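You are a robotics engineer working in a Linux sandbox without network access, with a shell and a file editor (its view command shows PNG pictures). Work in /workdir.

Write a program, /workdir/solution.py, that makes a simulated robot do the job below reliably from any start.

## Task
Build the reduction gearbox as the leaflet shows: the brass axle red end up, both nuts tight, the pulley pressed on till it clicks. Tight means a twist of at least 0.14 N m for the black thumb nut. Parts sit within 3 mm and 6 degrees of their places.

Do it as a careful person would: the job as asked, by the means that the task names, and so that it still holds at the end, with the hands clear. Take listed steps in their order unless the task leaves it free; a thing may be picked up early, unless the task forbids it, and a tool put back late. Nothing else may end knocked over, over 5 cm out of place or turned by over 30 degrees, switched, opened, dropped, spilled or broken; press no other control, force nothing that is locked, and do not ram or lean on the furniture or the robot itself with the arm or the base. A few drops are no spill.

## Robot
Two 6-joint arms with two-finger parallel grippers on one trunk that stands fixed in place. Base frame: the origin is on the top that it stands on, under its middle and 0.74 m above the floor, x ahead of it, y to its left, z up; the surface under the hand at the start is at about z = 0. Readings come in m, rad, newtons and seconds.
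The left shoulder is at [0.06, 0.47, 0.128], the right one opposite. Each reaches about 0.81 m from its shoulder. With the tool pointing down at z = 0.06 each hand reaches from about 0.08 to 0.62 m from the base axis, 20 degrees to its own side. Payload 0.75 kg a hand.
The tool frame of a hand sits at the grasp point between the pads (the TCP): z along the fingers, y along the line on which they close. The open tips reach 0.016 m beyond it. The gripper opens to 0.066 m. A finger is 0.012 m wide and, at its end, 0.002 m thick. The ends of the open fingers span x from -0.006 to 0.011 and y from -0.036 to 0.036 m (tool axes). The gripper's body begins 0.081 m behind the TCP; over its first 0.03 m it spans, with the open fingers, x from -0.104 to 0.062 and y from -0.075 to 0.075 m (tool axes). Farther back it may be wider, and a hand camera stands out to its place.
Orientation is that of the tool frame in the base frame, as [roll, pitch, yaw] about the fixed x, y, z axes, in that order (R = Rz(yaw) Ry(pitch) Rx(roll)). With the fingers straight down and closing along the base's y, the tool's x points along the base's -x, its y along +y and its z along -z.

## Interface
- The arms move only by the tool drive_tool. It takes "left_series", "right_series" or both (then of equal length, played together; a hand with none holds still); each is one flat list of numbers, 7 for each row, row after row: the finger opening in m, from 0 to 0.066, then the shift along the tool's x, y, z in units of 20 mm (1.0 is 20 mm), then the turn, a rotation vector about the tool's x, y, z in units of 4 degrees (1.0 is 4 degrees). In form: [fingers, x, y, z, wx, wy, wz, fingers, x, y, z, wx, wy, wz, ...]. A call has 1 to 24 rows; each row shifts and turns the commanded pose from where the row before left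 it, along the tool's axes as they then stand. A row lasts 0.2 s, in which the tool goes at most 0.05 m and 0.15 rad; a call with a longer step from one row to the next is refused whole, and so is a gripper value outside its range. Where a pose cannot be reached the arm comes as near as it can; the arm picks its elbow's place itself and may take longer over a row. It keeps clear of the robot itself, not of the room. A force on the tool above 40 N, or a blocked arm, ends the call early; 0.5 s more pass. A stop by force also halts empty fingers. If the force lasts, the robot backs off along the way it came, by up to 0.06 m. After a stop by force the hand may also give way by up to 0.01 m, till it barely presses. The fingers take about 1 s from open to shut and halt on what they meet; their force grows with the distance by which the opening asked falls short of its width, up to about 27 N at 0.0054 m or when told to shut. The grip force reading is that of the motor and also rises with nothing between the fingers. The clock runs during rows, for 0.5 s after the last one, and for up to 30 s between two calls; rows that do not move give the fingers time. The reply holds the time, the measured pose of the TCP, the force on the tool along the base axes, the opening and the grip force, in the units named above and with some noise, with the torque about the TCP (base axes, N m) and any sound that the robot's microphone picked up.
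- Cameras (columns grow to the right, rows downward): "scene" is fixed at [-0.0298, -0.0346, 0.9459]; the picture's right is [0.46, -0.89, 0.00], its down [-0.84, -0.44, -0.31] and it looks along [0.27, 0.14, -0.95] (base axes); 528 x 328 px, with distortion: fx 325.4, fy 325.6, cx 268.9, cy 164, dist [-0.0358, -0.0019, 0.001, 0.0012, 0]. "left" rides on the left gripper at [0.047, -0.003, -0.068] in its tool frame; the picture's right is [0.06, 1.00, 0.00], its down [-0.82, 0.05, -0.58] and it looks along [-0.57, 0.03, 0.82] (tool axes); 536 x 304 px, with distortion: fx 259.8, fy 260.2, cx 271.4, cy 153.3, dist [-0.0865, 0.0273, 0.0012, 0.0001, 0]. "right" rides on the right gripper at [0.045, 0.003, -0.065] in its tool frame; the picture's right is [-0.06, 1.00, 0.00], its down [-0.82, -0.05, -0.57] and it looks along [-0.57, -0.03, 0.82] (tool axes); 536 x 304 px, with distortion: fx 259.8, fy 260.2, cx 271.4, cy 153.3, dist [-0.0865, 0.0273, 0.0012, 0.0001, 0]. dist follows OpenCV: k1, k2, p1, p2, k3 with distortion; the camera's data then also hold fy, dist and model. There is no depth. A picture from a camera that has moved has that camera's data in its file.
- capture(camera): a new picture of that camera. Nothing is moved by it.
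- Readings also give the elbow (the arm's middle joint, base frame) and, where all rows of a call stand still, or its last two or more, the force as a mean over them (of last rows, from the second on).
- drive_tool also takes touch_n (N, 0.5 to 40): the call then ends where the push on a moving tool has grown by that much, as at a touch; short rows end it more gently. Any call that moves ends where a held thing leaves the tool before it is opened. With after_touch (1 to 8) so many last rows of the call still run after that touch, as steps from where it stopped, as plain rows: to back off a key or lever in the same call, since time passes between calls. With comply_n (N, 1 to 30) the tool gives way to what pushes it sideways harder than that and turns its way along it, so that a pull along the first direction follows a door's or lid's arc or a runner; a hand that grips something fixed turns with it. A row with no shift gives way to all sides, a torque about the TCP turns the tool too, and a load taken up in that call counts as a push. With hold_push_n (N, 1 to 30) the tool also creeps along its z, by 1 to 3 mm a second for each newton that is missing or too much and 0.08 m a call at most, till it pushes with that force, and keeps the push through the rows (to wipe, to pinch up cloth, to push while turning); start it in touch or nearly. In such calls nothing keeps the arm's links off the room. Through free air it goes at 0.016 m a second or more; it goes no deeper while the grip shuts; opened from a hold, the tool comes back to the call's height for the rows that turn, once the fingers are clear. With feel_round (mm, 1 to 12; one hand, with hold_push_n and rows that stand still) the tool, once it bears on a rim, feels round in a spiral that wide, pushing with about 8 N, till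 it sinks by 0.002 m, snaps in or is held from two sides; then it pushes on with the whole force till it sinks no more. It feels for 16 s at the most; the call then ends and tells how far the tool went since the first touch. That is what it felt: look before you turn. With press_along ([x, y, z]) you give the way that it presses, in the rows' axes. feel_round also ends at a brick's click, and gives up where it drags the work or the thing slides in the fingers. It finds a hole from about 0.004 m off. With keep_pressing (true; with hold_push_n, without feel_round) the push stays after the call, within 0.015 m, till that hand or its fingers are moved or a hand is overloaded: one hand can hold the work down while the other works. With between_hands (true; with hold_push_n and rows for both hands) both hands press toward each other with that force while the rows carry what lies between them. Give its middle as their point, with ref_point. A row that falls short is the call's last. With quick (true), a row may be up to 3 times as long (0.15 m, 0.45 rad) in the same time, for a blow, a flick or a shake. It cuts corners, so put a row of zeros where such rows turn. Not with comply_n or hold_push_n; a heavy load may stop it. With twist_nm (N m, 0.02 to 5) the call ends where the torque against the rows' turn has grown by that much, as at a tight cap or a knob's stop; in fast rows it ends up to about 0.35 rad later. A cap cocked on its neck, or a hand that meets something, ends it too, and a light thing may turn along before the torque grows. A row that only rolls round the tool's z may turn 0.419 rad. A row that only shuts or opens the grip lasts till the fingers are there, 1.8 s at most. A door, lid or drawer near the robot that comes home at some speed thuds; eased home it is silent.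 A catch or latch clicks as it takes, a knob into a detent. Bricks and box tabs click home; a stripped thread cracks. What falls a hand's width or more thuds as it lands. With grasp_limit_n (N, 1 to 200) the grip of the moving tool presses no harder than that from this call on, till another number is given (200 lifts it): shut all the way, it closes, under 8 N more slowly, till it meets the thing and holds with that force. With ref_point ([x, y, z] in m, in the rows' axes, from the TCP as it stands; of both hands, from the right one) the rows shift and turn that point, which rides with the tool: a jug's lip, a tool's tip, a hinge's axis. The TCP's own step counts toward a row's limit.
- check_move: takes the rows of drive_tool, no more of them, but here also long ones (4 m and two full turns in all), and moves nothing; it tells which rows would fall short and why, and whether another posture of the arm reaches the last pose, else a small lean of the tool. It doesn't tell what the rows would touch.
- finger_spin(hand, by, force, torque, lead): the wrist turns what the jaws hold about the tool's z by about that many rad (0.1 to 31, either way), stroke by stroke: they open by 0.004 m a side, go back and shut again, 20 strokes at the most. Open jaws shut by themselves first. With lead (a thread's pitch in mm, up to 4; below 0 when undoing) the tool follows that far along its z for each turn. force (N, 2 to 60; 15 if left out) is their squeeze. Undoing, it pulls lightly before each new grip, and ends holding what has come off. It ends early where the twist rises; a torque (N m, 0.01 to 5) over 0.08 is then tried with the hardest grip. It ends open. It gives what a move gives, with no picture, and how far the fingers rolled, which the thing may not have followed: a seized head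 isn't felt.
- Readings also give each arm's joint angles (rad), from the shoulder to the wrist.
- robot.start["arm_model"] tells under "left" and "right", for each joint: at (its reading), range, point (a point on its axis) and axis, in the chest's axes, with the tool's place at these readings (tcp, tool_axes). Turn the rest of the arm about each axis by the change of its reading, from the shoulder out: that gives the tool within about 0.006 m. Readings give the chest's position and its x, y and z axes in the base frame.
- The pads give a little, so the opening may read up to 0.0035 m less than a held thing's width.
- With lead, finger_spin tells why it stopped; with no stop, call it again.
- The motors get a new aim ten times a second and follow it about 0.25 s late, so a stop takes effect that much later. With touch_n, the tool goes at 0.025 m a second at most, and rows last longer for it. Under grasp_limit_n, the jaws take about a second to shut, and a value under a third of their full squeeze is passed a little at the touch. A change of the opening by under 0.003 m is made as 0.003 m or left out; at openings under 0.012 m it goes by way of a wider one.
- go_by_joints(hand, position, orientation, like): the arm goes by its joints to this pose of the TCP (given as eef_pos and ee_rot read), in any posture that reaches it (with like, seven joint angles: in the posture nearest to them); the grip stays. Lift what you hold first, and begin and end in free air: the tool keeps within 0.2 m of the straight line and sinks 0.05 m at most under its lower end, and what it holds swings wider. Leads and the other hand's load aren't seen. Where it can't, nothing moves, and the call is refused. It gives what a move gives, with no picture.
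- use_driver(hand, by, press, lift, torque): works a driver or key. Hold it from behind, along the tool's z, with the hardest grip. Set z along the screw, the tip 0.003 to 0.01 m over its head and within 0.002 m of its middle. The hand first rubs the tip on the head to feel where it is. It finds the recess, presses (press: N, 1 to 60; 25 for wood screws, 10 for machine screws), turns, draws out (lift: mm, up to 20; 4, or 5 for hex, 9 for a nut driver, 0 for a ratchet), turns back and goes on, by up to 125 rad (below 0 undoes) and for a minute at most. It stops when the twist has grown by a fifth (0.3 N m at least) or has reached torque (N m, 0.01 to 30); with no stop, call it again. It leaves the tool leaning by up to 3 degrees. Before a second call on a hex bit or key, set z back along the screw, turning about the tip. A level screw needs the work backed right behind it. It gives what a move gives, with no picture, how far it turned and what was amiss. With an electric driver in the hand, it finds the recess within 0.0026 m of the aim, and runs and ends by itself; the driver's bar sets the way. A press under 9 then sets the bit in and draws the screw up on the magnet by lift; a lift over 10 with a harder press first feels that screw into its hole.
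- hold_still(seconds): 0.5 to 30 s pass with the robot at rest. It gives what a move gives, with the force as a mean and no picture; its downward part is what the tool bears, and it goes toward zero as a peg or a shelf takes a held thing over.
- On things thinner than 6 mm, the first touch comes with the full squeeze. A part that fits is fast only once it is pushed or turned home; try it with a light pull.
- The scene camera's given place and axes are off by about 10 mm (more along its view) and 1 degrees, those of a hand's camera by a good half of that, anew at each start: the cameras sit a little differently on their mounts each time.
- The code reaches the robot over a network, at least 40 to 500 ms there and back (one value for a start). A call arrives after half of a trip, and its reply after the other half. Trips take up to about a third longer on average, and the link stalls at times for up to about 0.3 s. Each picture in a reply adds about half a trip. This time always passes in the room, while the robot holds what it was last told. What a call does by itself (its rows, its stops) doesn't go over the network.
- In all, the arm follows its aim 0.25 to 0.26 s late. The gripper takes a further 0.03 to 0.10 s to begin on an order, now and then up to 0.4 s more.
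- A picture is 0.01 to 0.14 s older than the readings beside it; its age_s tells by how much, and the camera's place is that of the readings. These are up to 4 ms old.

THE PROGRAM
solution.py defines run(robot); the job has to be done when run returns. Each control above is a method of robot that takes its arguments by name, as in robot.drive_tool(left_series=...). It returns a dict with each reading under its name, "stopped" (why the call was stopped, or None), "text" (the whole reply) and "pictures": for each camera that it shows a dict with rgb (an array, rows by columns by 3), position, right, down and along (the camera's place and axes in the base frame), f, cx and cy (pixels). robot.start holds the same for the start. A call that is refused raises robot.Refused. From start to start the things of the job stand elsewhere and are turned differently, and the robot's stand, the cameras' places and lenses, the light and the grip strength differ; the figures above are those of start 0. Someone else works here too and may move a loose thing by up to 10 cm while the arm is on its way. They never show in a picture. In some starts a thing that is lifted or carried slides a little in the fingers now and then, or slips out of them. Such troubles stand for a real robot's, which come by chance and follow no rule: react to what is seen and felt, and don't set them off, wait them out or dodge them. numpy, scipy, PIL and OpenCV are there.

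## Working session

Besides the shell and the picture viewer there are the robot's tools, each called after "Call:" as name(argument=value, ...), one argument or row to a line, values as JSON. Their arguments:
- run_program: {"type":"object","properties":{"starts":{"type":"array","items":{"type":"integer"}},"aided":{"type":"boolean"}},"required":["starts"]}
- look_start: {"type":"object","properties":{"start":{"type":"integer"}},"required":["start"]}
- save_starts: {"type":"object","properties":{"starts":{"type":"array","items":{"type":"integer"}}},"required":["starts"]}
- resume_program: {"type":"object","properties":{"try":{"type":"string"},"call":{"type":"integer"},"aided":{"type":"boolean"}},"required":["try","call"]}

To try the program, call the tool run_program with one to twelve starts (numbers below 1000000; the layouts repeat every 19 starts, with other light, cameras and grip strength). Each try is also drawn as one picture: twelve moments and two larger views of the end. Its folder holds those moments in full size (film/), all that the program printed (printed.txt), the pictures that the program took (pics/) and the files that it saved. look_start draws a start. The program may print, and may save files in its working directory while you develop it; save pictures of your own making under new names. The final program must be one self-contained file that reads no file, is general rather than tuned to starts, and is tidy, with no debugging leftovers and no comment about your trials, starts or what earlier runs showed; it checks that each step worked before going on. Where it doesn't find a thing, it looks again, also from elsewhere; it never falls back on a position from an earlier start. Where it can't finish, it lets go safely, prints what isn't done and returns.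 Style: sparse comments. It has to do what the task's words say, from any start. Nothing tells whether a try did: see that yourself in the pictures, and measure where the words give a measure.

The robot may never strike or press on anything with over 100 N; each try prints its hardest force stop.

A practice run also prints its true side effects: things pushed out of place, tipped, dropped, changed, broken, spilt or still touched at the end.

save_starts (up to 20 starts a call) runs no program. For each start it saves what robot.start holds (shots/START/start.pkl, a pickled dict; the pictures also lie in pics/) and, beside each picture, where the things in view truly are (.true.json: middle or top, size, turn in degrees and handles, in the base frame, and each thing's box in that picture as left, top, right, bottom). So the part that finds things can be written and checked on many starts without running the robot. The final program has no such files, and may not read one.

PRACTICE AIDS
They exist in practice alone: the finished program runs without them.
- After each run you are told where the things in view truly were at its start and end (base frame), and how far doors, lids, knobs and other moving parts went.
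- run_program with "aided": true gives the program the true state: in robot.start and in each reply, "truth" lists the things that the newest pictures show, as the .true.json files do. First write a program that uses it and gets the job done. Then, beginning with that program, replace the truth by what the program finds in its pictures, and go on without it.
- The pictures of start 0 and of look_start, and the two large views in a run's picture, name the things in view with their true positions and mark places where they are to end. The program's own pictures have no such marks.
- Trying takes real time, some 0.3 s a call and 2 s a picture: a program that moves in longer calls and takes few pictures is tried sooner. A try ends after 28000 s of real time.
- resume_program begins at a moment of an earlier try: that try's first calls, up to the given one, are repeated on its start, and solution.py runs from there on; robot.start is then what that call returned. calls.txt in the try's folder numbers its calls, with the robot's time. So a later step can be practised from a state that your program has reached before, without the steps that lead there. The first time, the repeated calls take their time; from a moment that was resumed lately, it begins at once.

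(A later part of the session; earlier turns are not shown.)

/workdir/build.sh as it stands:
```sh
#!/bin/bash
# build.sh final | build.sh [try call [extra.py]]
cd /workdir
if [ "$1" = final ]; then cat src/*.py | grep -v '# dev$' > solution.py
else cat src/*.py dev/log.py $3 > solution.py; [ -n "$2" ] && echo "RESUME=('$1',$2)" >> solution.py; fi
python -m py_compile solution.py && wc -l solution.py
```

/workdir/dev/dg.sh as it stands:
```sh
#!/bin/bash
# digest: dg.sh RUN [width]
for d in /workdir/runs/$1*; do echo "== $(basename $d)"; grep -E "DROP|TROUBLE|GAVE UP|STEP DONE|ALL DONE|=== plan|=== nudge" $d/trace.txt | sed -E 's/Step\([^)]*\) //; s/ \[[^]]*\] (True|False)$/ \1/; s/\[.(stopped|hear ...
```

Call:
resume_program(
  try="050_start14",
  call=96,
)

```text
start 14: the program ran to its end; ended at 382 s after 121 calls; force stops 0; side effects: none; picture: runs/057_start14/film.png
truly, at the start (base frame, m): gearbox bed middle [0.232, 0.03, 0.041], turned -80.0 degrees; pinion motor middle [0.086, 0.148, 0.018], turned -149.0 degrees; short steel axle middle [0.18, 0.273, 0.031], turned -90.0 degrees; short steel axle middle [0.18, 0.235, 0.031], turned -90.0 degrees; long output axle middle [0.18, 0.197, 0.037], turned -90.0 degrees; short collar middle [0.325, 0.048, 0.005], turned 88.0 degrees; long collar middle [0.263, 0.289, 0.009], turned 135.0 degrees; white nylon gear middle [0.428, -0.19, 0.008], turned 7.0 degrees; yellow nylon gear middle [0.362, 0.12, 0.008], turned 154.0 degrees; green nylon gear middle [0.118, 0.056, 0.007], turned 23.0 degrees; bridge plate middle [0.365, -0.05, 0.015], turned -90.0 degrees; black thumb nut middle [0.203, -0.144, 0.006], turned 80.0 degrees; black thumb nut middle [0.106, -0.078, 0.006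], turned -74.0 degrees; output pulley middle [0.436, -0.026, 0.007], turned -66.0 degrees; drive wheel middle [0.315, -0.51, 0.03], turned 90.0 degrees; brass thumb nut middle [0.36, -0.44, 0.008], turned -90.0 degrees
truly, at the end (base frame, m): gearbox bed middle [0.232, 0.03, 0.041], turned -80.0 degrees; pinion motor middle [0.222, 0.084, 0.024], turned 128.0 degrees; short steel axle middle [0.18, 0.273, 0.031], turned -90.0 degrees; short steel axle middle [0.18, 0.235, 0.031], turned -90.0 degrees; long output axle middle [0.18, 0.197, 0.037], turned -90.0 degrees; short collar middle [0.325, 0.048, 0.005], turned 88.0 degrees; long collar middle [0.263, 0.289, 0.009], turned 135.0 degrees; white nylon gear middle [0.428, -0.19, 0.008], turned 7.0 degrees; yellow nylon gear middle [0.362, 0.12, 0.008], turned 154.0 degrees; green nylon gear middle [0.117, 0.055, 0.007], turned 21.0 degrees; bridge plate middle [0.365, -0.05, 0.015], turned -90.0 degrees; black thumb nut middle [0.203, -0.144, 0.006], turned 80.0 degrees; black thumb nut middle [0.106, -0.078, 0.006], turned -74.0 degrees; output pulley middle [0.436, -0.026, 0.007], turned -66.0 degrees; drive wheel middle [0.315, -0.51, 0.03], turned 90.0 degrees; tall spacer middle [0.295, -0.435, 0.014], turned -90.0 degrees
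```

Call:
resume_program(
  try="050_start8",
  call=570,
)

```text
start 8: the program ran to its end; ended at 1186 s after 142 calls; force stops 0; side effects: none; picture: runs/058_start8/film.png
truly, at the start (base frame, m): gearbox bed middle [0.417, 0.343, 0.041], turned -120.0 degrees; pinion motor middle [0.245, 0.03, 0.018], turned -171.0 degrees; short steel axle middle [0.23, 0.285, 0.031], turned -90.0 degrees; long output axle middle [0.23, 0.247, 0.037], turned -90.0 degrees; short collar middle [0.355, 0.01, 0.005], turned -60.0 degrees; long collar middle [0.302, 0.324, 0.009], turned 174.0 degrees; white nylon gear middle [0.177, -0.211, 0.008], turned -10.0 degrees; yellow nylon gear middle [0.287, 0.159, 0.008], turned -160.0 degrees; green nylon gear middle [0.201, 0.17, 0.007], turned -26.0 degrees; bridge plate middle [0.415, 0.0, 0.015], turned -90.0 degrees; black thumb nut middle [0.198, 0.048, 0.006], turned 123.0 degrees; black thumb nut middle [0.289, 0.07, 0.006], turned -79.0 degrees; output pulley middle [0.237, -0.135, 0.007], turned 84.0 degrees; leaflet middle [0.585, -0.058, 0.133], turned -84.0 degrees; tall spacer middle [0.345, -0.335, 0.014], turned -90.0 degrees; brass thumb nut middle [0.41, -0.334, 0.008], turned -90.0 degrees
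truly, at the end (base frame, m): gearbox bed middle [0.417, 0.343, 0.041], turned -120.0 degrees; pinion motor middle [0.445, 0.39, 0.024], turned -60.0 degrees; short steel axle middle [0.43, 0.364, 0.049], turned -75.0 degrees; short steel axle middle [0.414, 0.336, 0.049], turned -36.0 degrees; long output axle middle [0.397, 0.306, 0.055], turned -24.0 degrees; white nylon gear middle [0.43, 0.364, 0.042], turned -35.0 degrees; yellow nylon gear middle [0.414, 0.336, 0.051], turned -72.0 degrees; green nylon gear middle [0.397, 0.306, 0.059], turned 57.0 degrees; bridge plate middle [0.375, 0.361, 0.003], turned -120.0 degrees; black thumb nut middle [0.198, 0.048, 0.006], turned 123.0 degrees; black thumb nut middle [0.289, 0.07, 0.006], turned -79.0 degrees; output pulley middle [0.237, -0.135, 0.007], turned 84.0 degrees; drive wheel middle [0.365, -0.46, 0.03], turned 90.0 degrees; yellow drive motor middle [0.245, -0.465, 0.011], turned -90.0 degrees; long battery cell middle [0.273, -0.365, 0.012], turned -90.0 degrees; tall spacer middle [0.345, -0.385, 0.014], turned -90.0 degrees
bridge plate: the bridge plate is out of reach
bridge plate: the bridge plate is out of reach
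bridge plate: the bridge plate is out of reach
bridge plate: the bridge plate is out of reach
bridge plate: the bridge plate is out of reach
bridge plate: the bridge plate is out of reach
bridge plate: the bridge plate is out of reach
bridge plate: the bridge plate is out of reach
bridge plate: the bridge plate is out of reach
bridge plate: the bridge plate is out of reach
bridge plate: the bridge plate is out of reach
bridge plate: the bridge plate is out of reach
bridge plate: the bridge plate is out of reach
bridge plate: the bridge plate is out of reach
```

```bash
cd /workdir && for r in 052 053 054 055 056 057 058; do dev/dg.sh $r 120; done
```

```text
== 052_start5
[106] === nudge lying motor 0.19 right 36.20 lean 0.00 [ 2.  0. 21.]
[130] === plan lying motor 0.26 right lean 35.00 True
[224] STEP DONE
[230] ALL DONE
== 053_start6
[342] === nudge lying long collar 5.56 left 17.70 lean 16.00 [-2.  -0.  21.7]
[368] TROUBLE the long collar slid in the fingers 
[372] === nudge lying long collar 4.14 left 17.70 lean 16.00 [ 1.1  0.  20.8]
[395] === plan lying long collar 0.37 right lean 35.00 True
[424] === plan long collar 1.01 left lean 0.00 False
[467] STEP DONE
[473] ALL DONE
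== 054_start0
[107] === plan upturned motor 0.10 left lean -40.00 False
[129] === plan lying motor 1.12 left lean 35.00 True
[157] TROUBLE the motor is not where it was 
[235] STEP DONE
[241] ALL DONE
== 055_start10
[431] === nudge lying long collar 3.52 right 17.70 lean 16.00 [ 1.1 -0.  20.8]
[454] === plan lying long collar 0.71 right lean 35.00 True
[479] === plan long collar 1.19 right lean 8.00 False
[520] STEP DONE
[525] ALL DONE
== 056_start16
[525] === nudge lying short collar 1.18 right 8.65 lean 16.00 [ 4.2 -0.  19.9]
[550] === plan lying short collar 0.28 right lean 35.00 True
[573] === plan short collar 0.88 left lean 0.00 False
[617] STEP DONE
[622] ALL DONE
== 057_start14
[104] === nudge lying motor 2.96 right 36.20 lean 16.00 [ 0.1 -0.  23.7]
[128] === plan lying motor 2.31 right lean 35.00 True
[212] STEP DONE
[217] ALL DONE
== 058_start8
[576] TROUBLE the bridge plate is out of reach 
   x14
[707] GAVE UP the bridge plate could not be fitted
```

```bash
cd /workdir && ./build.sh final && grep -nE "trace|checkpoint|true_of|sounds|truth|open\(|# dev|DEBUG" solution.py; awk 'length>120{print FILENAME": "FNR}' solution.py; sed -n 1,30p solution.py; ls runs/055_start10/film | tail -3; tail -8 runs/055_start10/trace.txt | cut -c1-200
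```

```text
2254 solution.py
1163:            return sum(apart(T, M) < 90 and np.trace(T[:3, :3].T @ M[:3, :3]) > 2.95 for M in self.mishaps)
"""Builds the reduction gearbox of the leaflet. Lengths are in mm, angles in rad."""
import itertools
from contextlib import suppress
from functools import lru_cache
from math import acos, asin, atan2, cos, hypot, pi, radians, sin
from typing import NamedTuple

import cv2
import numpy as np
from numpy.linalg import norm
from scipy.spatial import ConvexHull
from scipy.spatial.transform import Rotation

UP = np.array([0., 0., 1.])


class Trouble(Exception):
    """Something that did not work, and may be tried again."""


class NoWay(Trouble):
    """A move that is not begun, as it would come too near something."""


class Impasse(Exception):
    """Something that ends the job."""


# ---------------------------------------------------------------- geometry

09_499s.png
10_650s.png
11_773s.png
[510]   bear 4 0 to 55.46 [-1.1  0.2 51. ] [-0.2 -0.8  0.9] 
[511]   bear 4 0 to 48.52 [-0.6  0.3 45.2] [-0.6 -0.8  0.7] 
[512]   bear 4 0 to 42.73 [-0.8  0.2 34.3] [1.1 3.7 3.1] 
[513]   bear 4 0.00 to 32.34 [-0.1  0.3 34.3] [-1.5 -2.5  7.5] 
[520] bed 0.80 0.71 [-0.4  0.2  0.5 -0.2 -0.  -0. ] at [259.4 -57.8   0.5] true None
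[520] inspect long collar 0.88 0.54 [-0.2  0.  -0.4] or 0.91 [-0.1  0.2 -0.2] true None
[520] STEP DONE
[525] ALL DONE
```

View /workdir/runs/055_start10/film.png

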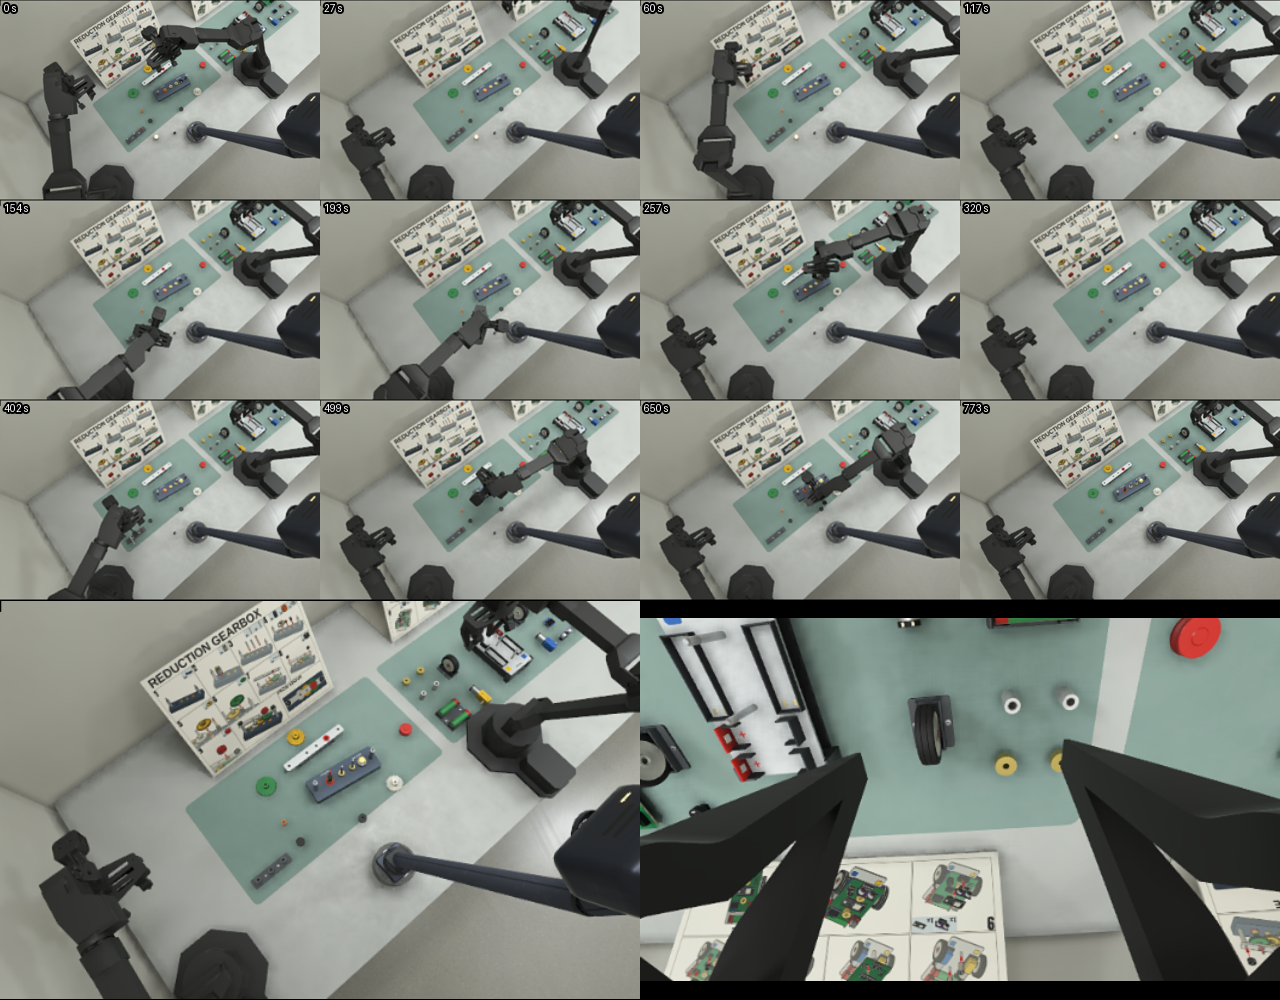

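Call:
run_program(
  starts=[79,80,81,82,83,84,85,86,87,88,89,90],
)

```text
start 79: the program ran to its end; ended at 1414 s after 1201 calls; force stops 0; side effects: none; picture: runs/059_start79/film.png
truly, at the start (base frame, m): gearbox bed middle [0.175, 0.011, 0.041], turned 17.0 degrees; pinion motor middle [0.266, 0.392, 0.018], turned -151.0 degrees; short steel axle middle [0.23, 0.323, 0.031], turned -90.0 degrees; short steel axle middle [0.23, 0.285, 0.031], turned -90.0 degrees; long output axle middle [0.23, 0.247, 0.037], turned -90.0 degrees; short collar middle [0.473, -0.029, 0.005], turned 48.0 degrees; long collar middle [0.21, -0.094, 0.009], turned -135.0 degrees; white nylon gear middle [0.285, -0.165, 0.008], turned -148.0 degrees; yellow nylon gear middle [0.459, 0.149, 0.008], turned 34.0 degrees; green nylon gear middle [0.318, 0.211, 0.007], turned 100.0 degrees; bridge plate middle [0.415, 0.0, 0.015], turned -90.0 degrees; black thumb nut middle [0.313, -0.034, 0.006], turned 169.0 degrees; black thumb nut middle [0.246, 0.146, 0.006], turned -97.0 degrees; output pulley middle [0.354, -0.226, 0.007], turned -134.0 degrees; leaflet middle [0.622, 0.072, 0.133], turned -89.0 degrees; tall spacer middle [0.345, -0.335, 0.014], turned -90.0 degrees
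truly, at the end (base frame, m): gearbox bed middle [0.177, 0.005, 0.041], turned 16.0 degrees; pinion motor middle [0.124, -0.01, 0.024], turned 44.0 degrees; short steel axle middle [0.153, -0.002, 0.049], turned -108.0 degrees; white nylon gear middle [0.153, -0.003, 0.042], turned -165.0 degrees; yellow nylon gear middle [0.184, 0.006, 0.051], turned -33.0 degrees; green nylon gear middle [0.217, 0.016, 0.059], turned 30.0 degrees; bridge plate middle [0.176, 0.004, 0.07], turned 15.0 degrees; black thumb nut middle [0.258, 0.027, 0.079], turned -16.0 degrees; black thumb nut middle [0.096, -0.018, 0.079], turned -55.0 degrees; output pulley middle [0.217, 0.016, 0.084], turned -160.0 degrees; yellow drive motor middle [0.245, -0.465, 0.011], turned -90.0 degrees; drive wheel middle [0.365, -0.46, 0.03], turned 90.0 degrees; long battery cell middle [0.273, -0.365, 0.012], turned -90.0 degrees; tall spacer middle [0.345, -0.385, 0.014], turned -90.0 degrees; long battery cell middle [0.227, -0.365, 0.012], turned -90.0 degrees; robot chassis middle [0.31, -0.61, 0.042], turned -90.0 degrees
motor: the motor is not in the fingers
motor: the part slipped out of the fingers
long collar: the long collar slid in the fingers
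thumb nut: the thumb nut is not where it was
The gearbox is built.

start 80: the program ran to its end; ended at 1219 s after 811 calls; force stops 0; side effects: none; picture: runs/059_start80/film.png
truly, at the start (base frame, m): gearbox bed middle [0.275, -0.046, 0.041], turned -96.0 degrees; pinion motor middle [0.101, 0.159, 0.018], turned 140.0 degrees; white nylon gear middle [0.138, 0.053, 0.008], turned 68.0 degrees; yellow nylon gear middle [0.292, 0.112, 0.008], turned 75.0 degrees; green nylon gear middle [0.407, 0.093, 0.007], turned -84.0 degrees; bridge plate middle [0.365, -0.05, 0.015], turned -90.0 degrees; black thumb nut middle [0.232, -0.34, 0.006], turned 106.0 degrees; black thumb nut middle [0.084, -0.279, 0.006], turned 177.0 degrees; output pulley middle [0.335, -0.193, 0.007], turned 59.0 degrees; leaflet middle [0.584, -0.02, 0.133], turned -90.0 degrees; tall spacer middle [0.295, -0.385, 0.014], turned -90.0 degrees; brass thumb nut middle [0.36, -0.384, 0.008], turned -90.0 degrees; long battery cell middle [0.223, -0.415, 0.012], turned -90.0 degrees; brass thumb nut middle [0.36, -0.44, 0.008], turned -90.0 degrees; long battery cell middle [0.177, -0.415, 0.012], turned -90.0 degrees; drive wheel middle [0.315, -0.51, 0.03], turned 90.0 degrees
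truly, at the end (base frame, m): gearbox bed middle [0.275, -0.045, 0.041], turned -96.0 degrees; pinion motor middle [0.28, 0.009, 0.024], turned -87.0 degrees; short steel axle middle [0.274, -0.053, 0.049], turned -3.0 degrees; short steel axle middle [0.277, -0.02, 0.049], turned 117.0 degrees; long output axle middle [0.271, -0.088, 0.055], turned -133.0 degrees; white nylon gear middle [0.277, -0.021, 0.042], turned 65.0 degrees; yellow nylon gear middle [0.274, -0.053, 0.051], turned 66.0 degrees; green nylon gear middle [0.271, -0.088, 0.059], turned -99.0 degrees; bridge plate middle [0.275, -0.045, 0.07], turned -96.0 degrees; black thumb nut middle [0.283, 0.038, 0.079], turned -72.0 degrees; black thumb nut middle [0.266, -0.129, 0.079], turned -48.0 degrees; output pulley middle [0.271, -0.088, 0.084], turned 144.0 degrees; drive wheel middle [0.315, -0.51, 0.03], turned 90.0 degrees; tall spacer middle [0.295, -0.435, 0.014], turned -90.0 degrees; long battery cell middle [0.223, -0.415, 0.012], turned -90.0 degrees; tall spacer middle [0.295, -0.385, 0.014], turned -90.0 degrees
thumb nut: the right hand does not get to its place
thumb nut: the right hand does not get to its place
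The gearbox is built.

start 81: the program ran to its end; ended at 1269 s after 835 calls; force stops 0; side effects: none; picture: runs/059_start81/film.png
truly, at the start (base frame, m): gearbox bed middle [0.2, 0.07, 0.041], turned -175.0 degrees; pinion motor middle [0.255, -0.092, 0.018], turned -25.0 degrees; long output axle middle [0.23, 0.247, 0.037], turned -90.0 degrees; short collar middle [0.464, 0.033, 0.005], turned -81.0 degrees; white nylon gear middle [0.33, -0.175, 0.008], turned -179.0 degrees; yellow nylon gear middle [0.136, 0.169, 0.008], turned 30.0 degrees; green nylon gear middle [0.443, 0.345, 0.007], turned -53.0 degrees; bridge plate middle [0.415, 0.0, 0.015], turned -90.0 degrees; black thumb nut middle [0.434, -0.166, 0.006], turned 81.0 degrees; black thumb nut middle [0.353, -0.016, 0.006], turned 18.0 degrees; leaflet middle [0.627, 0.018, 0.133], turned -88.0 degrees; tall spacer middle [0.345, -0.335, 0.014], turned -90.0 degrees; brass thumb nut middle [0.41, -0.334, 0.008], turned -90.0 degrees; long battery cell middle [0.273, -0.365, 0.012], turned -90.0 degrees; long battery cell middle [0.227, -0.365, 0.012], turned -90.0 degrees; tall spacer middle [0.345, -0.385, 0.014], turned -90.0 degrees
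truly, at the end (base frame, m): gearbox bed middle [0.199, 0.067, 0.041], turned -172.0 degrees; pinion motor middle [0.254, 0.076, 0.024], turned -48.0 degrees; short steel axle middle [0.224, 0.071, 0.049], turned -133.0 degrees; short steel axle middle [0.192, 0.066, 0.049], turned -68.0 degrees; long output axle middle [0.157, 0.061, 0.055], turned -106.0 degrees; white nylon gear middle [0.224, 0.071, 0.042], turned -16.0 degrees; yellow nylon gear middle [0.192, 0.066, 0.051], turned 51.0 degrees; green nylon gear middle [0.157, 0.061, 0.059], turned -18.0 degrees; bridge plate middle [0.199, 0.067, 0.07], turned -172.0 degrees; black thumb nut middle [0.282, 0.08, 0.079], turned -33.0 degrees; black thumb nut middle [0.116, 0.055, 0.079], turned 163.0 degrees; output pulley middle [0.157, 0.061, 0.084], turned 58.0 degrees; drive wheel middle [0.365, -0.46, 0.03], turned 90.0 degrees; yellow drive motor middle [0.245, -0.465, 0.011], turned -90.0 degrees; long battery cell middle [0.273, -0.365, 0.012], turned -90.0 degrees; tall spacer middle [0.345, -0.385, 0.014], turned -90.0 degrees
thumb nut: the nut is not seen on its stud
thumb nut: the nut is not seen on its stud
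The gearbox is built.

start 82: the program ran to its end; ended at 1240 s after 766 calls; force stops 0; side effects: none; picture: runs/059_start82/film.png
truly, at the start (base frame, m): gearbox bed middle [0.16, 0.133, 0.041], turned 117.0 degrees; pinion motor middle [0.283, -0.013, 0.018], turned -123.0 degrees; short collar middle [0.289, 0.27, 0.005], turned -15.0 degrees; long collar middle [0.305, 0.04, 0.009], turned -62.0 degrees; white nylon gear middle [0.331, 0.097, 0.008], turned 73.0 degrees; yellow nylon gear middle [0.401, 0.218, 0.008], turned 174.0 degrees; green nylon gear middle [0.444, 0.393, 0.007], turned -30.0 degrees; bridge plate middle [0.415, 0.05, 0.015], turned -90.0 degrees; black thumb nut middle [0.27, 0.097, 0.006], turned 92.0 degrees; black thumb nut middle [0.23, -0.023, 0.006], turned 108.0 degrees; output pulley middle [0.47, 0.101, 0.007], turned 11.0 degrees; drive wheel middle [0.365, -0.41, 0.03], turned 90.0 degrees; robot chassis middle [0.31, -0.56, 0.042], turned -90.0 degrees; brass thumb nut middle [0.41, -0.34, 0.008], turned -90.0 degrees; tall spacer middle [0.345, -0.335, 0.014], turned -90.0 degrees; yellow drive motor middle [0.245, -0.415, 0.011], turned -90.0 degrees
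truly, at the end (base frame, m): gearbox bed middle [0.16, 0.134, 0.041], turned 117.0 degrees; pinion motor middle [0.185, 0.085, 0.024], turned -117.0 degrees; short steel axle middle [0.157, 0.14, 0.049], turned -37.0 degrees; short steel axle middle [0.171, 0.111, 0.049], turned -102.0 degrees; white nylon gear middle [0.171, 0.111, 0.042], turned 52.0 degrees; yellow nylon gear middle [0.156, 0.14, 0.051], turned 123.0 degrees; green nylon gear middle [0.14, 0.171, 0.059], turned -50.0 degrees; bridge plate middle [0.159, 0.133, 0.07], turned 118.0 degrees; black thumb nut middle [0.199, 0.059, 0.079], turned -78.0 degrees; black thumb nut middle [0.121, 0.208, 0.079], turned 44.0 degrees; output pulley middle [0.14, 0.171, 0.084], turned 123.0 degrees; robot chassis middle [0.31, -0.56, 0.042], turned -90.0 degrees; yellow drive motor middle [0.245, -0.415, 0.011], turned -90.0 degrees; drive wheel middle [0.365, -0.41, 0.03], turned 90.0 degrees; tall spacer middle [0.345, -0.335, 0.014], turned -90.0 degrees; long battery cell middle [0.273, -0.315, 0.012], turned -90.0 degrees
The gearbox is built.

start 83: the program ran to its end; ended at 1259 s after 754 calls; force stops 0; side effects: none; picture: runs/059_start83/film.png
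truly, at the start (base frame, m): gearbox bed middle [0.295, 0.03, 0.041], turned -90.0 degrees; pinion motor middle [0.365, 0.08, 0.018], turned 95.0 degrees; short collar middle [0.353, -0.036, 0.005], turned 88.0 degrees; white nylon gear middle [0.2, -0.013, 0.008], turned 177.0 degrees; yellow nylon gear middle [0.289, 0.201, 0.008], turned 159.0 degrees; green nylon gear middle [0.308, 0.302, 0.007], turned -133.0 degrees; bridge plate middle [0.415, 0.0, 0.015], turned -90.0 degrees; black thumb nut middle [0.191, 0.084, 0.006], turned 155.0 degrees; black thumb nut middle [0.285, -0.231, 0.006], turned -159.0 degrees; output pulley middle [0.281, -0.134, 0.007], turned 12.0 degrees; leaflet middle [0.615, 0.025, 0.133], turned -95.0 degrees; tall spacer middle [0.345, -0.335, 0.014], turned -90.0 degrees; brass thumb nut middle [0.41, -0.334, 0.008], turned -90.0 degrees; tall spacer middle [0.345, -0.385, 0.014], turned -90.0 degrees
truly, at the end (base frame, m): gearbox bed middle [0.294, 0.03, 0.041], turned -89.0 degrees; pinion motor middle [0.293, 0.085, 0.024], turned -147.0 degrees; short steel axle middle [0.293, 0.056, 0.049], turned -110.0 degrees; long output axle middle [0.294, -0.012, 0.055], turned -88.0 degrees; white nylon gear middle [0.294, 0.055, 0.042], turned -174.0 degrees; yellow nylon gear middle [0.294, 0.023, 0.051], turned 125.0 degrees; green nylon gear middle [0.294, -0.012, 0.059], turned -161.0 degrees; bridge plate middle [0.294, 0.031, 0.07], turned -89.0 degrees; black thumb nut middle [0.293, 0.114, 0.079], turned -31.0 degrees; black thumb nut middle [0.295, -0.054, 0.079], turned 11.0 degrees; output pulley middle [0.295, -0.012, 0.084], turned 31.0 degrees; yellow drive motor middle [0.245, -0.465, 0.011], turned -90.0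 degrees; drive wheel middle [0.365, -0.46, 0.03], turned 90.0 degrees; long battery cell middle [0.273, -0.365, 0.012], turned -90.0 degrees; tall spacer middle [0.345, -0.385, 0.014], turned -90.0 degrees; long battery cell middle [0.227, -0.365, 0.012], turned -90.0 degrees
motor: the motor is not where it was
The gearbox is built.

start 84: the program ran to its end; ended at 1648 s after 1020 calls; force stops 0; side effects: none; picture: runs/059_start84/film.png
truly, at the start (base frame, m): gearbox bed middle [0.417, 0.343, 0.041], turned -120.0 degrees; pinion motor middle [0.245, 0.03, 0.018], turned -171.0 degrees; long output axle middle [0.23, 0.247, 0.037], turned -90.0 degrees; long collar middle [0.302, 0.324, 0.009], turned 174.0 degrees; white nylon gear middle [0.177, -0.211, 0.008], turned -10.0 degrees; yellow nylon gear middle [0.287, 0.159, 0.008], turned -160.0 degrees; green nylon gear middle [0.201, 0.17, 0.007], turned -26.0 degrees; bridge plate middle [0.415, 0.0, 0.015], turned -90.0 degrees; black thumb nut middle [0.198, 0.048, 0.006], turned 123.0 degrees; black thumb nut middle [0.289, 0.07, 0.006], turned -79.0 degrees; output pulley middle [0.237, -0.135, 0.007], turned 84.0 degrees; drive wheel middle [0.365, -0.46, 0.03], turned 90.0 degrees; brass thumb nut middle [0.41, -0.39, 0.008], turned -90.0 degrees; tall spacer middle [0.345, -0.385, 0.014], turned -90.0 degrees; brass thumb nut middle [0.41, -0.334, 0.008], turned -90.0 degrees; robot chassis middle [0.31, -0.61, 0.042], turned -90.0 degrees
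truly, at the end (base frame, m): gearbox bed middle [0.413, 0.344, 0.041], turned -119.0 degrees; pinion motor middle [0.44, 0.392, 0.024], turned -59.0 degrees; short steel axle middle [0.425, 0.366, 0.049], turned -96.0 degrees; short steel axle middle [0.409, 0.338, 0.049], turned 17.0 degrees; white nylon gear middle [0.425, 0.366, 0.042], turned -35.0 degrees; yellow nylon gear middle [0.409, 0.338, 0.051], turned -72.0 degrees; green nylon gear middle [0.392, 0.307, 0.059], turned 58.0 degrees; bridge plate middle [0.413, 0.344, 0.07], turned -119.0 degrees; black thumb nut middle [0.372, 0.271, 0.079], turned -34.0 degrees; black thumb nut middle [0.454, 0.418, 0.079], turned 136.0 degrees; output pulley middle [0.393, 0.307, 0.084], turned -172.0 degrees; yellow drive motor middle [0.245, -0.465, 0.011], turned -90.0 degrees; drive wheel middle [0.365, -0.46, 0.03], turned 90.0 degrees; long battery cell middle [0.273, -0.365, 0.012], turned -90.0 degrees; tall spacer middle [0.345, -0.385, 0.014], turned -90.0 degrees; long battery cell middle [0.227, -0.365, 0.012], turned -90.0 degrees
steel axle: the steel axle is not where it was
steel axle: the steel axle is not where it was
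steel axle: the steel axle is not in the fingers
brass axle: the brass axle is not where it was
The gearbox is built.

start 85: the program ran to its end; ended at 1645 s after 911 calls; force stops 0; side effects: none; picture: runs/059_start85/film.png
truly, at the start (base frame, m): gearbox bed middle [0.199, 0.077, 0.041], turned -69.0 degrees; pinion motor middle [0.491, 0.154, 0.018], turned 142.0 degrees; long collar middle [0.121, 0.35, 0.009], turned -29.0 degrees; white nylon gear middle [0.281, -0.212, 0.008], turned 17.0 degrees; yellow nylon gear middle [0.051, 0.131, 0.008], turned 26.0 degrees; green nylon gear middle [0.401, 0.27, 0.007], turned 61.0 degrees; bridge plate middle [0.415, 0.05, 0.015], turned -90.0 degrees; black thumb nut middle [0.366, 0.142, 0.006], turned 106.0 degrees; black thumb nut middle [0.349, -0.067, 0.006], turned -59.0 degrees; output pulley middle [0.342, 0.087, 0.007], turned -123.0 degrees; drive wheel middle [0.365, -0.41, 0.03], turned 90.0 degrees; robot chassis middle [0.31, -0.56, 0.042], turned -90.0 degrees; brass thumb nut middle [0.41, -0.34, 0.008], turned -90.0 degrees; tall spacer middle [0.345, -0.335, 0.014], turned -90.0 degrees; yellow drive motor middle [0.245, -0.415, 0.011], turned -90.0 degrees; brass thumb nut middle [0.41, -0.284, 0.008], turned -90.0 degrees
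truly, at the end (base frame, m): gearbox bed middle [0.198, 0.076, 0.041], turned -70.0 degrees; pinion motor middle [0.18, 0.128, 0.024], turned 147.0 degrees; short steel axle middle [0.2, 0.069, 0.049], turned 29.0 degrees; short steel axle middle [0.19, 0.099, 0.049], turned -93.0 degrees; white nylon gear middle [0.189, 0.099, 0.042], turned -105.0 degrees; yellow nylon gear middle [0.2, 0.069, 0.051], turned -20.0 degrees; green nylon gear middle [0.212, 0.035, 0.059], turned 47.0 degrees; bridge plate middle [0.197, 0.076, 0.07], turned -70.0 degrees; black thumb nut middle [0.17, 0.155, 0.079], turned -123.0 degrees; black thumb nut middle [0.226, -0.003, 0.079], turned 113.0 degrees; output pulley middle [0.212, 0.035, 0.084], turned -135.0 degrees; robot chassis middle [0.31, -0.56, 0.042], turned -90.0 degrees; yellow drive motor middle [0.245, -0.415, 0.011], turned -90.0 degrees; drive wheel middle [0.365, -0.41, 0.03], turned 90.0 degrees; tall spacer middle [0.345, -0.335, 0.014], turned -90.0 degrees; long battery cell middle [0.273, -0.315, 0.012], turned -90.0 degrees
green gear: the green gear is not where it was
The gearbox is built.

start 86: the program ran to its end; ended at 1451 s after 821 calls; force stops 0; side effects: none; picture: runs/059_start86/film.png
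truly, at the start (base frame, m): gearbox bed middle [0.256, -0.061, 0.041], turned 82.0 degrees; pinion motor middle [0.107, 0.164, 0.018], turned 169.0 degrees; white nylon gear middle [0.155, -0.149, 0.008], turned -119.0 degrees; yellow nylon gear middle [0.426, -0.035, 0.008], turned 61.0 degrees; green nylon gear middle [0.365, 0.113, 0.007], turned 79.0 degrees; bridge plate middle [0.365, -0.05, 0.015], turned -90.0 degrees; black thumb nut middle [0.137, -0.022, 0.006], turned 74.0 degrees; black thumb nut middle [0.19, 0.136, 0.006], turned -64.0 degrees; output pulley middle [0.25, -0.279, 0.007], turned -150.0 degrees; leaflet middle [0.573, -0.004, 0.133], turned -89.0 degrees
truly, at the end (base frame, m): gearbox bed middle [0.256, -0.061, 0.041], turned 81.0 degrees; pinion motor middle [0.248, -0.116, 0.024], turned 161.0 degrees; short steel axle middle [0.252, -0.086, 0.049], turned 16.0 degrees; long output axle middle [0.262, -0.02, 0.055], turned -95.0 degrees; white nylon gear middle [0.252, -0.086, 0.042], turned -129.0 degrees; yellow nylon gear middle [0.257, -0.054, 0.051], turned 92.0 degrees; green nylon gear middle [0.262, -0.02, 0.059], turned 65.0 degrees; bridge plate middle [0.256, -0.062, 0.07], turned 81.0 degrees; black thumb nut middle [0.243, -0.144, 0.079], turned -122.0 degrees; black thumb nut middle [0.268, 0.022, 0.079], turned 117.0 degrees; output pulley middle [0.262, -0.02, 0.084], turned -111.0 degrees; drive wheel middle [0.315, -0.51, 0.03], turned 90.0 degrees; tall spacer middle [0.295, -0.435, 0.014], turned -90.0 degrees; long battery cell middle [0.223, -0.415, 0.012], turned -90.0 degrees; yellow drive motor middle [0.195, -0.515, 0.011], turned -90.0 degrees; tall spacer middle [0.295, -0.385, 0.014], turned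 -90.0 degrees
The gearbox is built.

start 87: the program ran to its end; ended at 1417 s after 899 calls; force stops 0; side effects: none; picture: runs/059_start87/film.png
truly, at the start (base frame, m): gearbox bed middle [0.296, 0.125, 0.041], turned -52.0 degrees; pinion motor middle [0.294, -0.152, 0.018], turned -86.0 degrees; long output axle middle [0.23, 0.247, 0.037], turned -90.0 degrees; short collar middle [0.285, -0.035, 0.005], turned 134.0 degrees; long collar middle [0.135, 0.018, 0.009], turned -116.0 degrees; white nylon gear middle [0.149, -0.124, 0.008], turned 167.0 degrees; yellow nylon gear middle [0.482, -0.056, 0.008], turned 23.0 degrees; green nylon gear middle [0.319, 0.328, 0.007], turned 45.0 degrees; bridge plate middle [0.415, 0.0, 0.015], turned -90.0 degrees; black thumb nut middle [0.267, -0.255, 0.006], turned 56.0 degrees; black thumb nut middle [0.461, -0.133, 0.006], turned 21.0 degrees; output pulley middle [0.336, -0.223, 0.007], turned -172.0 degrees; leaflet middle [0.634, 0.03, 0.133], turned -90.0 degrees; tall spacer middle [0.345, -0.335, 0.014], turned -90.0 degrees; brass thumb nut middle [0.41, -0.334, 0.008], turned -90.0 degrees; long battery cell middle [0.273, -0.365, 0.012], turned -90.0 degrees
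truly, at the end (base frame, m): gearbox bed middle [0.295, 0.125, 0.041], turned -52.0 degrees; pinion motor middle [0.261, 0.168, 0.024], turned 174.0 degrees; short steel axle middle [0.279, 0.145, 0.049], turned -115.0 degrees; long output axle middle [0.321, 0.092, 0.055], turned -104.0 degrees; white nylon gear middle [0.279, 0.144, 0.042], turned 178.0 degrees; yellow nylon gear middle [0.299, 0.119, 0.051], turned 41.0 degrees; green nylon gear middle [0.321, 0.091, 0.059], turned 34.0 degrees; bridge plate middle [0.294, 0.125, 0.07], turned -52.0 degrees; black thumb nut middle [0.243, 0.191, 0.079], turned -23.0 degrees; black thumb nut middle [0.347, 0.059, 0.079], turned 1.0 degrees; output pulley middle [0.321, 0.091, 0.084], turned -166.0 degrees; yellow drive motor middle [0.245, -0.465, 0.011], turned -90.0 degrees; drive wheel middle [0.365, -0.46, 0.03], turned 90.0 degrees; long battery cell middle [0.273, -0.365, 0.012], turned -90.0 degrees; tall spacer middle [0.345, -0.385, 0.014], turned -90.0 degrees; robot chassis middle [0.31, -0.61, 0.042], turned -90.0 degrees
motor: the part slipped out of the fingers
The gearbox is built.

start 88: the program ran to its end; ended at 1562 s after 1154 calls; force stops 0; side effects: none; picture: runs/059_start88/film.png
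truly, at the start (base frame, m): gearbox bed middle [0.125, -0.025, 0.041], turned 69.0 degrees; pinion motor middle [0.058, 0.112, 0.018], turned -112.0 degrees; long collar middle [0.343, 0.316, 0.009], turned 27.0 degrees; white nylon gear middle [0.315, -0.109, 0.008], turned 86.0 degrees; yellow nylon gear middle [0.25, 0.223, 0.008], turned 112.0 degrees; green nylon gear middle [0.134, 0.232, 0.007], turned -149.0 degrees; bridge plate middle [0.415, 0.1, 0.015], turned -90.0 degrees; black thumb nut middle [0.218, 0.122, 0.006], turned -27.0 degrees; black thumb nut middle [0.338, 0.008, 0.006], turned -80.0 degrees; output pulley middle [0.206, -0.181, 0.007], turned 74.0 degrees; robot chassis middle [0.31, -0.51, 0.042], turned -90.0 degrees; drive wheel middle [0.365, -0.36, 0.03], turned 90.0 degrees; leaflet middle [0.634, -0.51, 0.133], turned -90.0 degrees; brass thumb nut middle [0.41, -0.29, 0.008], turned -90.0 degrees; yellow drive motor middle [0.245, -0.365, 0.011], turned -90.0 degrees; tall spacer middle [0.345, -0.285, 0.014], turned -90.0 degrees
truly, at the end (base frame, m): gearbox bed middle [0.124, -0.024, 0.041], turned 70.0 degrees; pinion motor middle [0.105, -0.075, 0.024], turned -174.0 degrees; short steel axle middle [0.116, -0.047, 0.049], turned -171.0 degrees; long output axle middle [0.139, 0.017, 0.055], turned 179.0 degrees; white nylon gear middle [0.116, -0.047, 0.042], turned 120.0 degrees; yellow nylon gear middle [0.126, -0.016, 0.051], turned 73.0 degrees; green nylon gear middle [0.138, 0.017, 0.059], turned -160.0 degrees; bridge plate middle [0.124, -0.023, 0.07], turned 70.0 degrees; black thumb nut middle [0.153, 0.055, 0.079], turned 109.0 degrees; black thumb nut middle [0.095, -0.103, 0.079], turned 53.0 degrees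; output pulley middle [0.139, 0.018, 0.084], turned 80.0 degrees; robot chassis middle [0.31, -0.51, 0.042], turned -90.0 degrees; yellow drive motor middle [0.245, -0.365, 0.011], turned -90.0 degrees; drive wheel middle [0.365, -0.36, 0.03], turned 90.0 degrees; tall spacer middle [0.345, -0.285, 0.014], turned -90.0 degrees; long battery cell middle [0.273, -0.265, 0.012], turned -90.0 degrees
motor: the part slipped out of the fingers
motor: the part slipped out of the fingers
The gearbox is built.

start 89: the program ran to its end; ended at 1320 s after 773 calls; force stops 0; side effects: none; picture: runs/059_start89/film.png
truly, at the start (base frame, m): gearbox bed middle [0.313, -0.004, 0.041], turned 108.0 degrees; pinion motor middle [0.223, 0.011, 0.018], turned 90.0 degrees; short steel axle middle [0.23, 0.323, 0.031], turned -90.0 degrees; white nylon gear middle [0.483, -0.21, 0.008], turned -115.0 degrees; yellow nylon gear middle [0.111, 0.096, 0.008], turned 43.0 degrees; green nylon gear middle [0.422, 0.217, 0.007], turned -156.0 degrees; bridge plate middle [0.415, 0.0, 0.015], turned -90.0 degrees; black thumb nut middle [0.263, 0.188, 0.006], turned 110.0 degrees; black thumb nut middle [0.143, -0.022, 0.006], turned 47.0 degrees; output pulley middle [0.253, -0.175, 0.007], turned 114.0 degrees; drive wheel middle [0.365, -0.46, 0.03], turned 90.0 degrees; brass thumb nut middle [0.41, -0.39, 0.008], turned -90.0 degrees; tall spacer middle [0.345, -0.385, 0.014], turned -90.0 degrees; robot chassis middle [0.31, -0.61, 0.042], turned -90.0 degrees; brass thumb nut middle [0.41, -0.334, 0.008], turned -90.0 degrees; tall spacer middle [0.345, -0.335, 0.014], turned -90.0 degrees
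truly, at the end (base frame, m): gearbox bed middle [0.312, -0.002, 0.041], turned 108.0 degrees; pinion motor middle [0.329, -0.054, 0.024], turned -54.0 degrees; short steel axle middle [0.32, -0.025, 0.049], turned -119.0 degrees; short steel axle middle [0.309, 0.005, 0.049], turned -99.0 degrees; long output axle middle [0.298, 0.038, 0.055], turned -103.0 degrees; white nylon gear middle [0.32, -0.025, 0.042], turned 3.0 degrees; yellow nylon gear middle [0.31, 0.006, 0.051], turned 54.0 degrees; green nylon gear middle [0.299, 0.038, 0.059], turned 155.0 degrees; bridge plate middle [0.312, -0.002, 0.07], turned 108.0 degrees; black thumb nut middle [0.285, 0.078, 0.079], turned -120.0 degrees; black thumb nut middle [0.338, -0.081, 0.079], turned 173.0 degrees; output pulley middle [0.298, 0.038, 0.084], turned 118.0 degrees; yellow drive motor middle [0.245, -0.465, 0.011], turned -90.0 degrees; drive wheel middle [0.365, -0.46, 0.03], turned 90.0 degrees; long battery cell middle [0.273, -0.365, 0.012], turned -90.0 degrees; long battery cell middle [0.227, -0.365, 0.012], turned -90.0 degrees
The gearbox is built.

start 90: the program ran to its end; ended at 1532 s after 820 calls; force stops 0; side effects: none; picture: runs/059_start90/film.png
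truly, at the start (base frame, m): gearbox bed middle [0.232, 0.03, 0.041], turned -80.0 degrees; pinion motor middle [0.086, 0.148, 0.018], turned -149.0 degrees; long collar middle [0.263, 0.289, 0.009], turned 135.0 degrees; white nylon gear middle [0.428, -0.19, 0.008], turned 7.0 degrees; yellow nylon gear middle [0.362, 0.12, 0.008], turned 154.0 degrees; green nylon gear middle [0.118, 0.056, 0.007], turned 23.0 degrees; bridge plate middle [0.365, -0.05, 0.015], turned -90.0 degrees; black thumb nut middle [0.203, -0.144, 0.006], turned 80.0 degrees; black thumb nut middle [0.106, -0.078, 0.006], turned -74.0 degrees; output pulley middle [0.436, -0.026, 0.007], turned -66.0 degrees; drive wheel middle [0.315, -0.51, 0.03], turned 90.0 degrees; brass thumb nut middle [0.36, -0.44, 0.008], turned -90.0 degrees; brass thumb nut middle [0.36, -0.384, 0.008], turned -90.0 degrees; tall spacer middle [0.295, -0.435, 0.014], turned -90.0 degrees; tall spacer middle [0.295, -0.385, 0.014], turned -90.0 degrees; long battery cell middle [0.223, -0.415, 0.012], turned -90.0 degrees
truly, at the end (base frame, m): gearbox bed middle [0.232, 0.03, 0.041], turned -80.0 degrees; pinion motor middle [0.223, 0.084, 0.024], turned 4.0 degrees; short steel axle middle [0.228, 0.054, 0.049], turned 129.0 degrees; white nylon gear middle [0.228, 0.054, 0.042], turned 116.0 degrees; yellow nylon gear middle [0.233, 0.023, 0.051], turned 133.0 degrees; green nylon gear middle [0.24, -0.012, 0.059], turned 86.0 degrees; bridge plate middle [0.233, 0.03, 0.07], turned -81.0 degrees; black thumb nut middle [0.246, -0.053, 0.079], turned -96.0 degrees; black thumb nut middle [0.218, 0.113, 0.079], turned -41.0 degrees; output pulley middle [0.24, -0.012, 0.084], turned 78.0 degrees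; drive wheel middle [0.315, -0.51, 0.03], turned 90.0 degrees; tall spacer middle [0.295, -0.435, 0.014], turned -90.0 degrees; long battery cell middle [0.223, -0.415, 0.012], turned -90.0 degrees; yellow drive motor middle [0.195, -0.515, 0.011], turned -90.0 degrees; tall spacer middle [0.295, -0.385, 0.014], turned -90.0 degrees; long battery cell middle [0.177, -0.415, 0.012], turned -90.0 degrees
steel axle: the part slipped out of the fingers
The gearbox is built.
```

```bash
cd /workdir && cp solution.py dev/solution_059.py && cp -r src dev/src_059 && cmp solution.py runs/059_start79/solution.py && echo same; ls runs/059_start80 runs/059_start80/film; ls runs/059_start80/pics | wc -l; ls runs/059_start80/pics | tail -6; tail -12 runs/059_start80/calls.txt | cut -c1-260; cat dev/mont.py
```

```text
same
runs/059_start80:
calls.txt
film
film.png
pics
printed.txt
solution.py

runs/059_start80/film:
00_0s.png
01_40s.png
02_108s.png
03_163s.png
04_228s.png
05_315s.png
06_393s.png
07_546s.png
08_752s.png
09_927s.png
10_1086s.png
11_1219s.png
382
839_right.json
839_right.png
841_right.json
841_right.png
861_right.json
861_right.png
800 1201.5 s drive_tool
801 1202.3 s drive_tool
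802 1204.1 s drive_tool
803 1206.2 s drive_tool
804 1207.4 s drive_tool
805 1211.7 s drive_tool
806 1211.7 s capture
807 1212.6 s drive_tool
808 1213.8 s drive_tool
809 1214.5 s go_by_joints
810 1215.3 s drive_tool
811 1218.9 s drive_tool
import sys,cv2,numpy as np
# mont.py out scale cols rot files...
out,sc,cols,rot=sys.argv[1],float(sys.argv[2]),int(sys.argv[3]),int(sys.argv[4])
ims=[]
for f in sys.argv[5:]:
    im=cv2.imread(f)
    if rot: im=im[::-1,::-1]
    im=cv2.resize(im,None,fx=sc,fy=sc,interpolation=cv2.INTER_CUBIC if sc>1 else cv2.INTER_AREA)
    cv2.putText(im,f.split('/')[-1][:-4],(4,14),0,0.5,(255,0,255),1)
    ims.append(im)
H=max(i.shape[0] for i in ims);W=max(i.shape[1] for i in ims)
ims=[cv2.copyMakeBorder(i,0,H-i.shape[0],0,W-i.shape[1],0) for i in ims]
while len(ims)%cols: ims.append(ims[0]*0)
cv2.imwrite(out,np.vstack([np.hstack(ims[i:i+cols]) for i in range(0,len(ims),cols)]))
```

```bash
cd /workdir && python3 - <<'EOF'
import glob,cv2,numpy as np
ims=[]
for s in range(79,91):
    f=sorted(glob.glob(f'runs/059_start{s}/pics/*.png'),key=lambda f:int(f.split('/')[-1].split('_')[0]))[-1]
    im=cv2.imread(f); cv2.putText(im,f'{s} '+f.split('/')[-1][:-4],(4,16),0,0.55,(255,0,255),2); ims.append(cv2.resize(im,(536,304)))
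cv2.imwrite('/tmp/m.png',np.vstack([np.hstack(ims[i:i+3]) for i in range(0,12,3)]))
EOF
```

```text
(no output)
```

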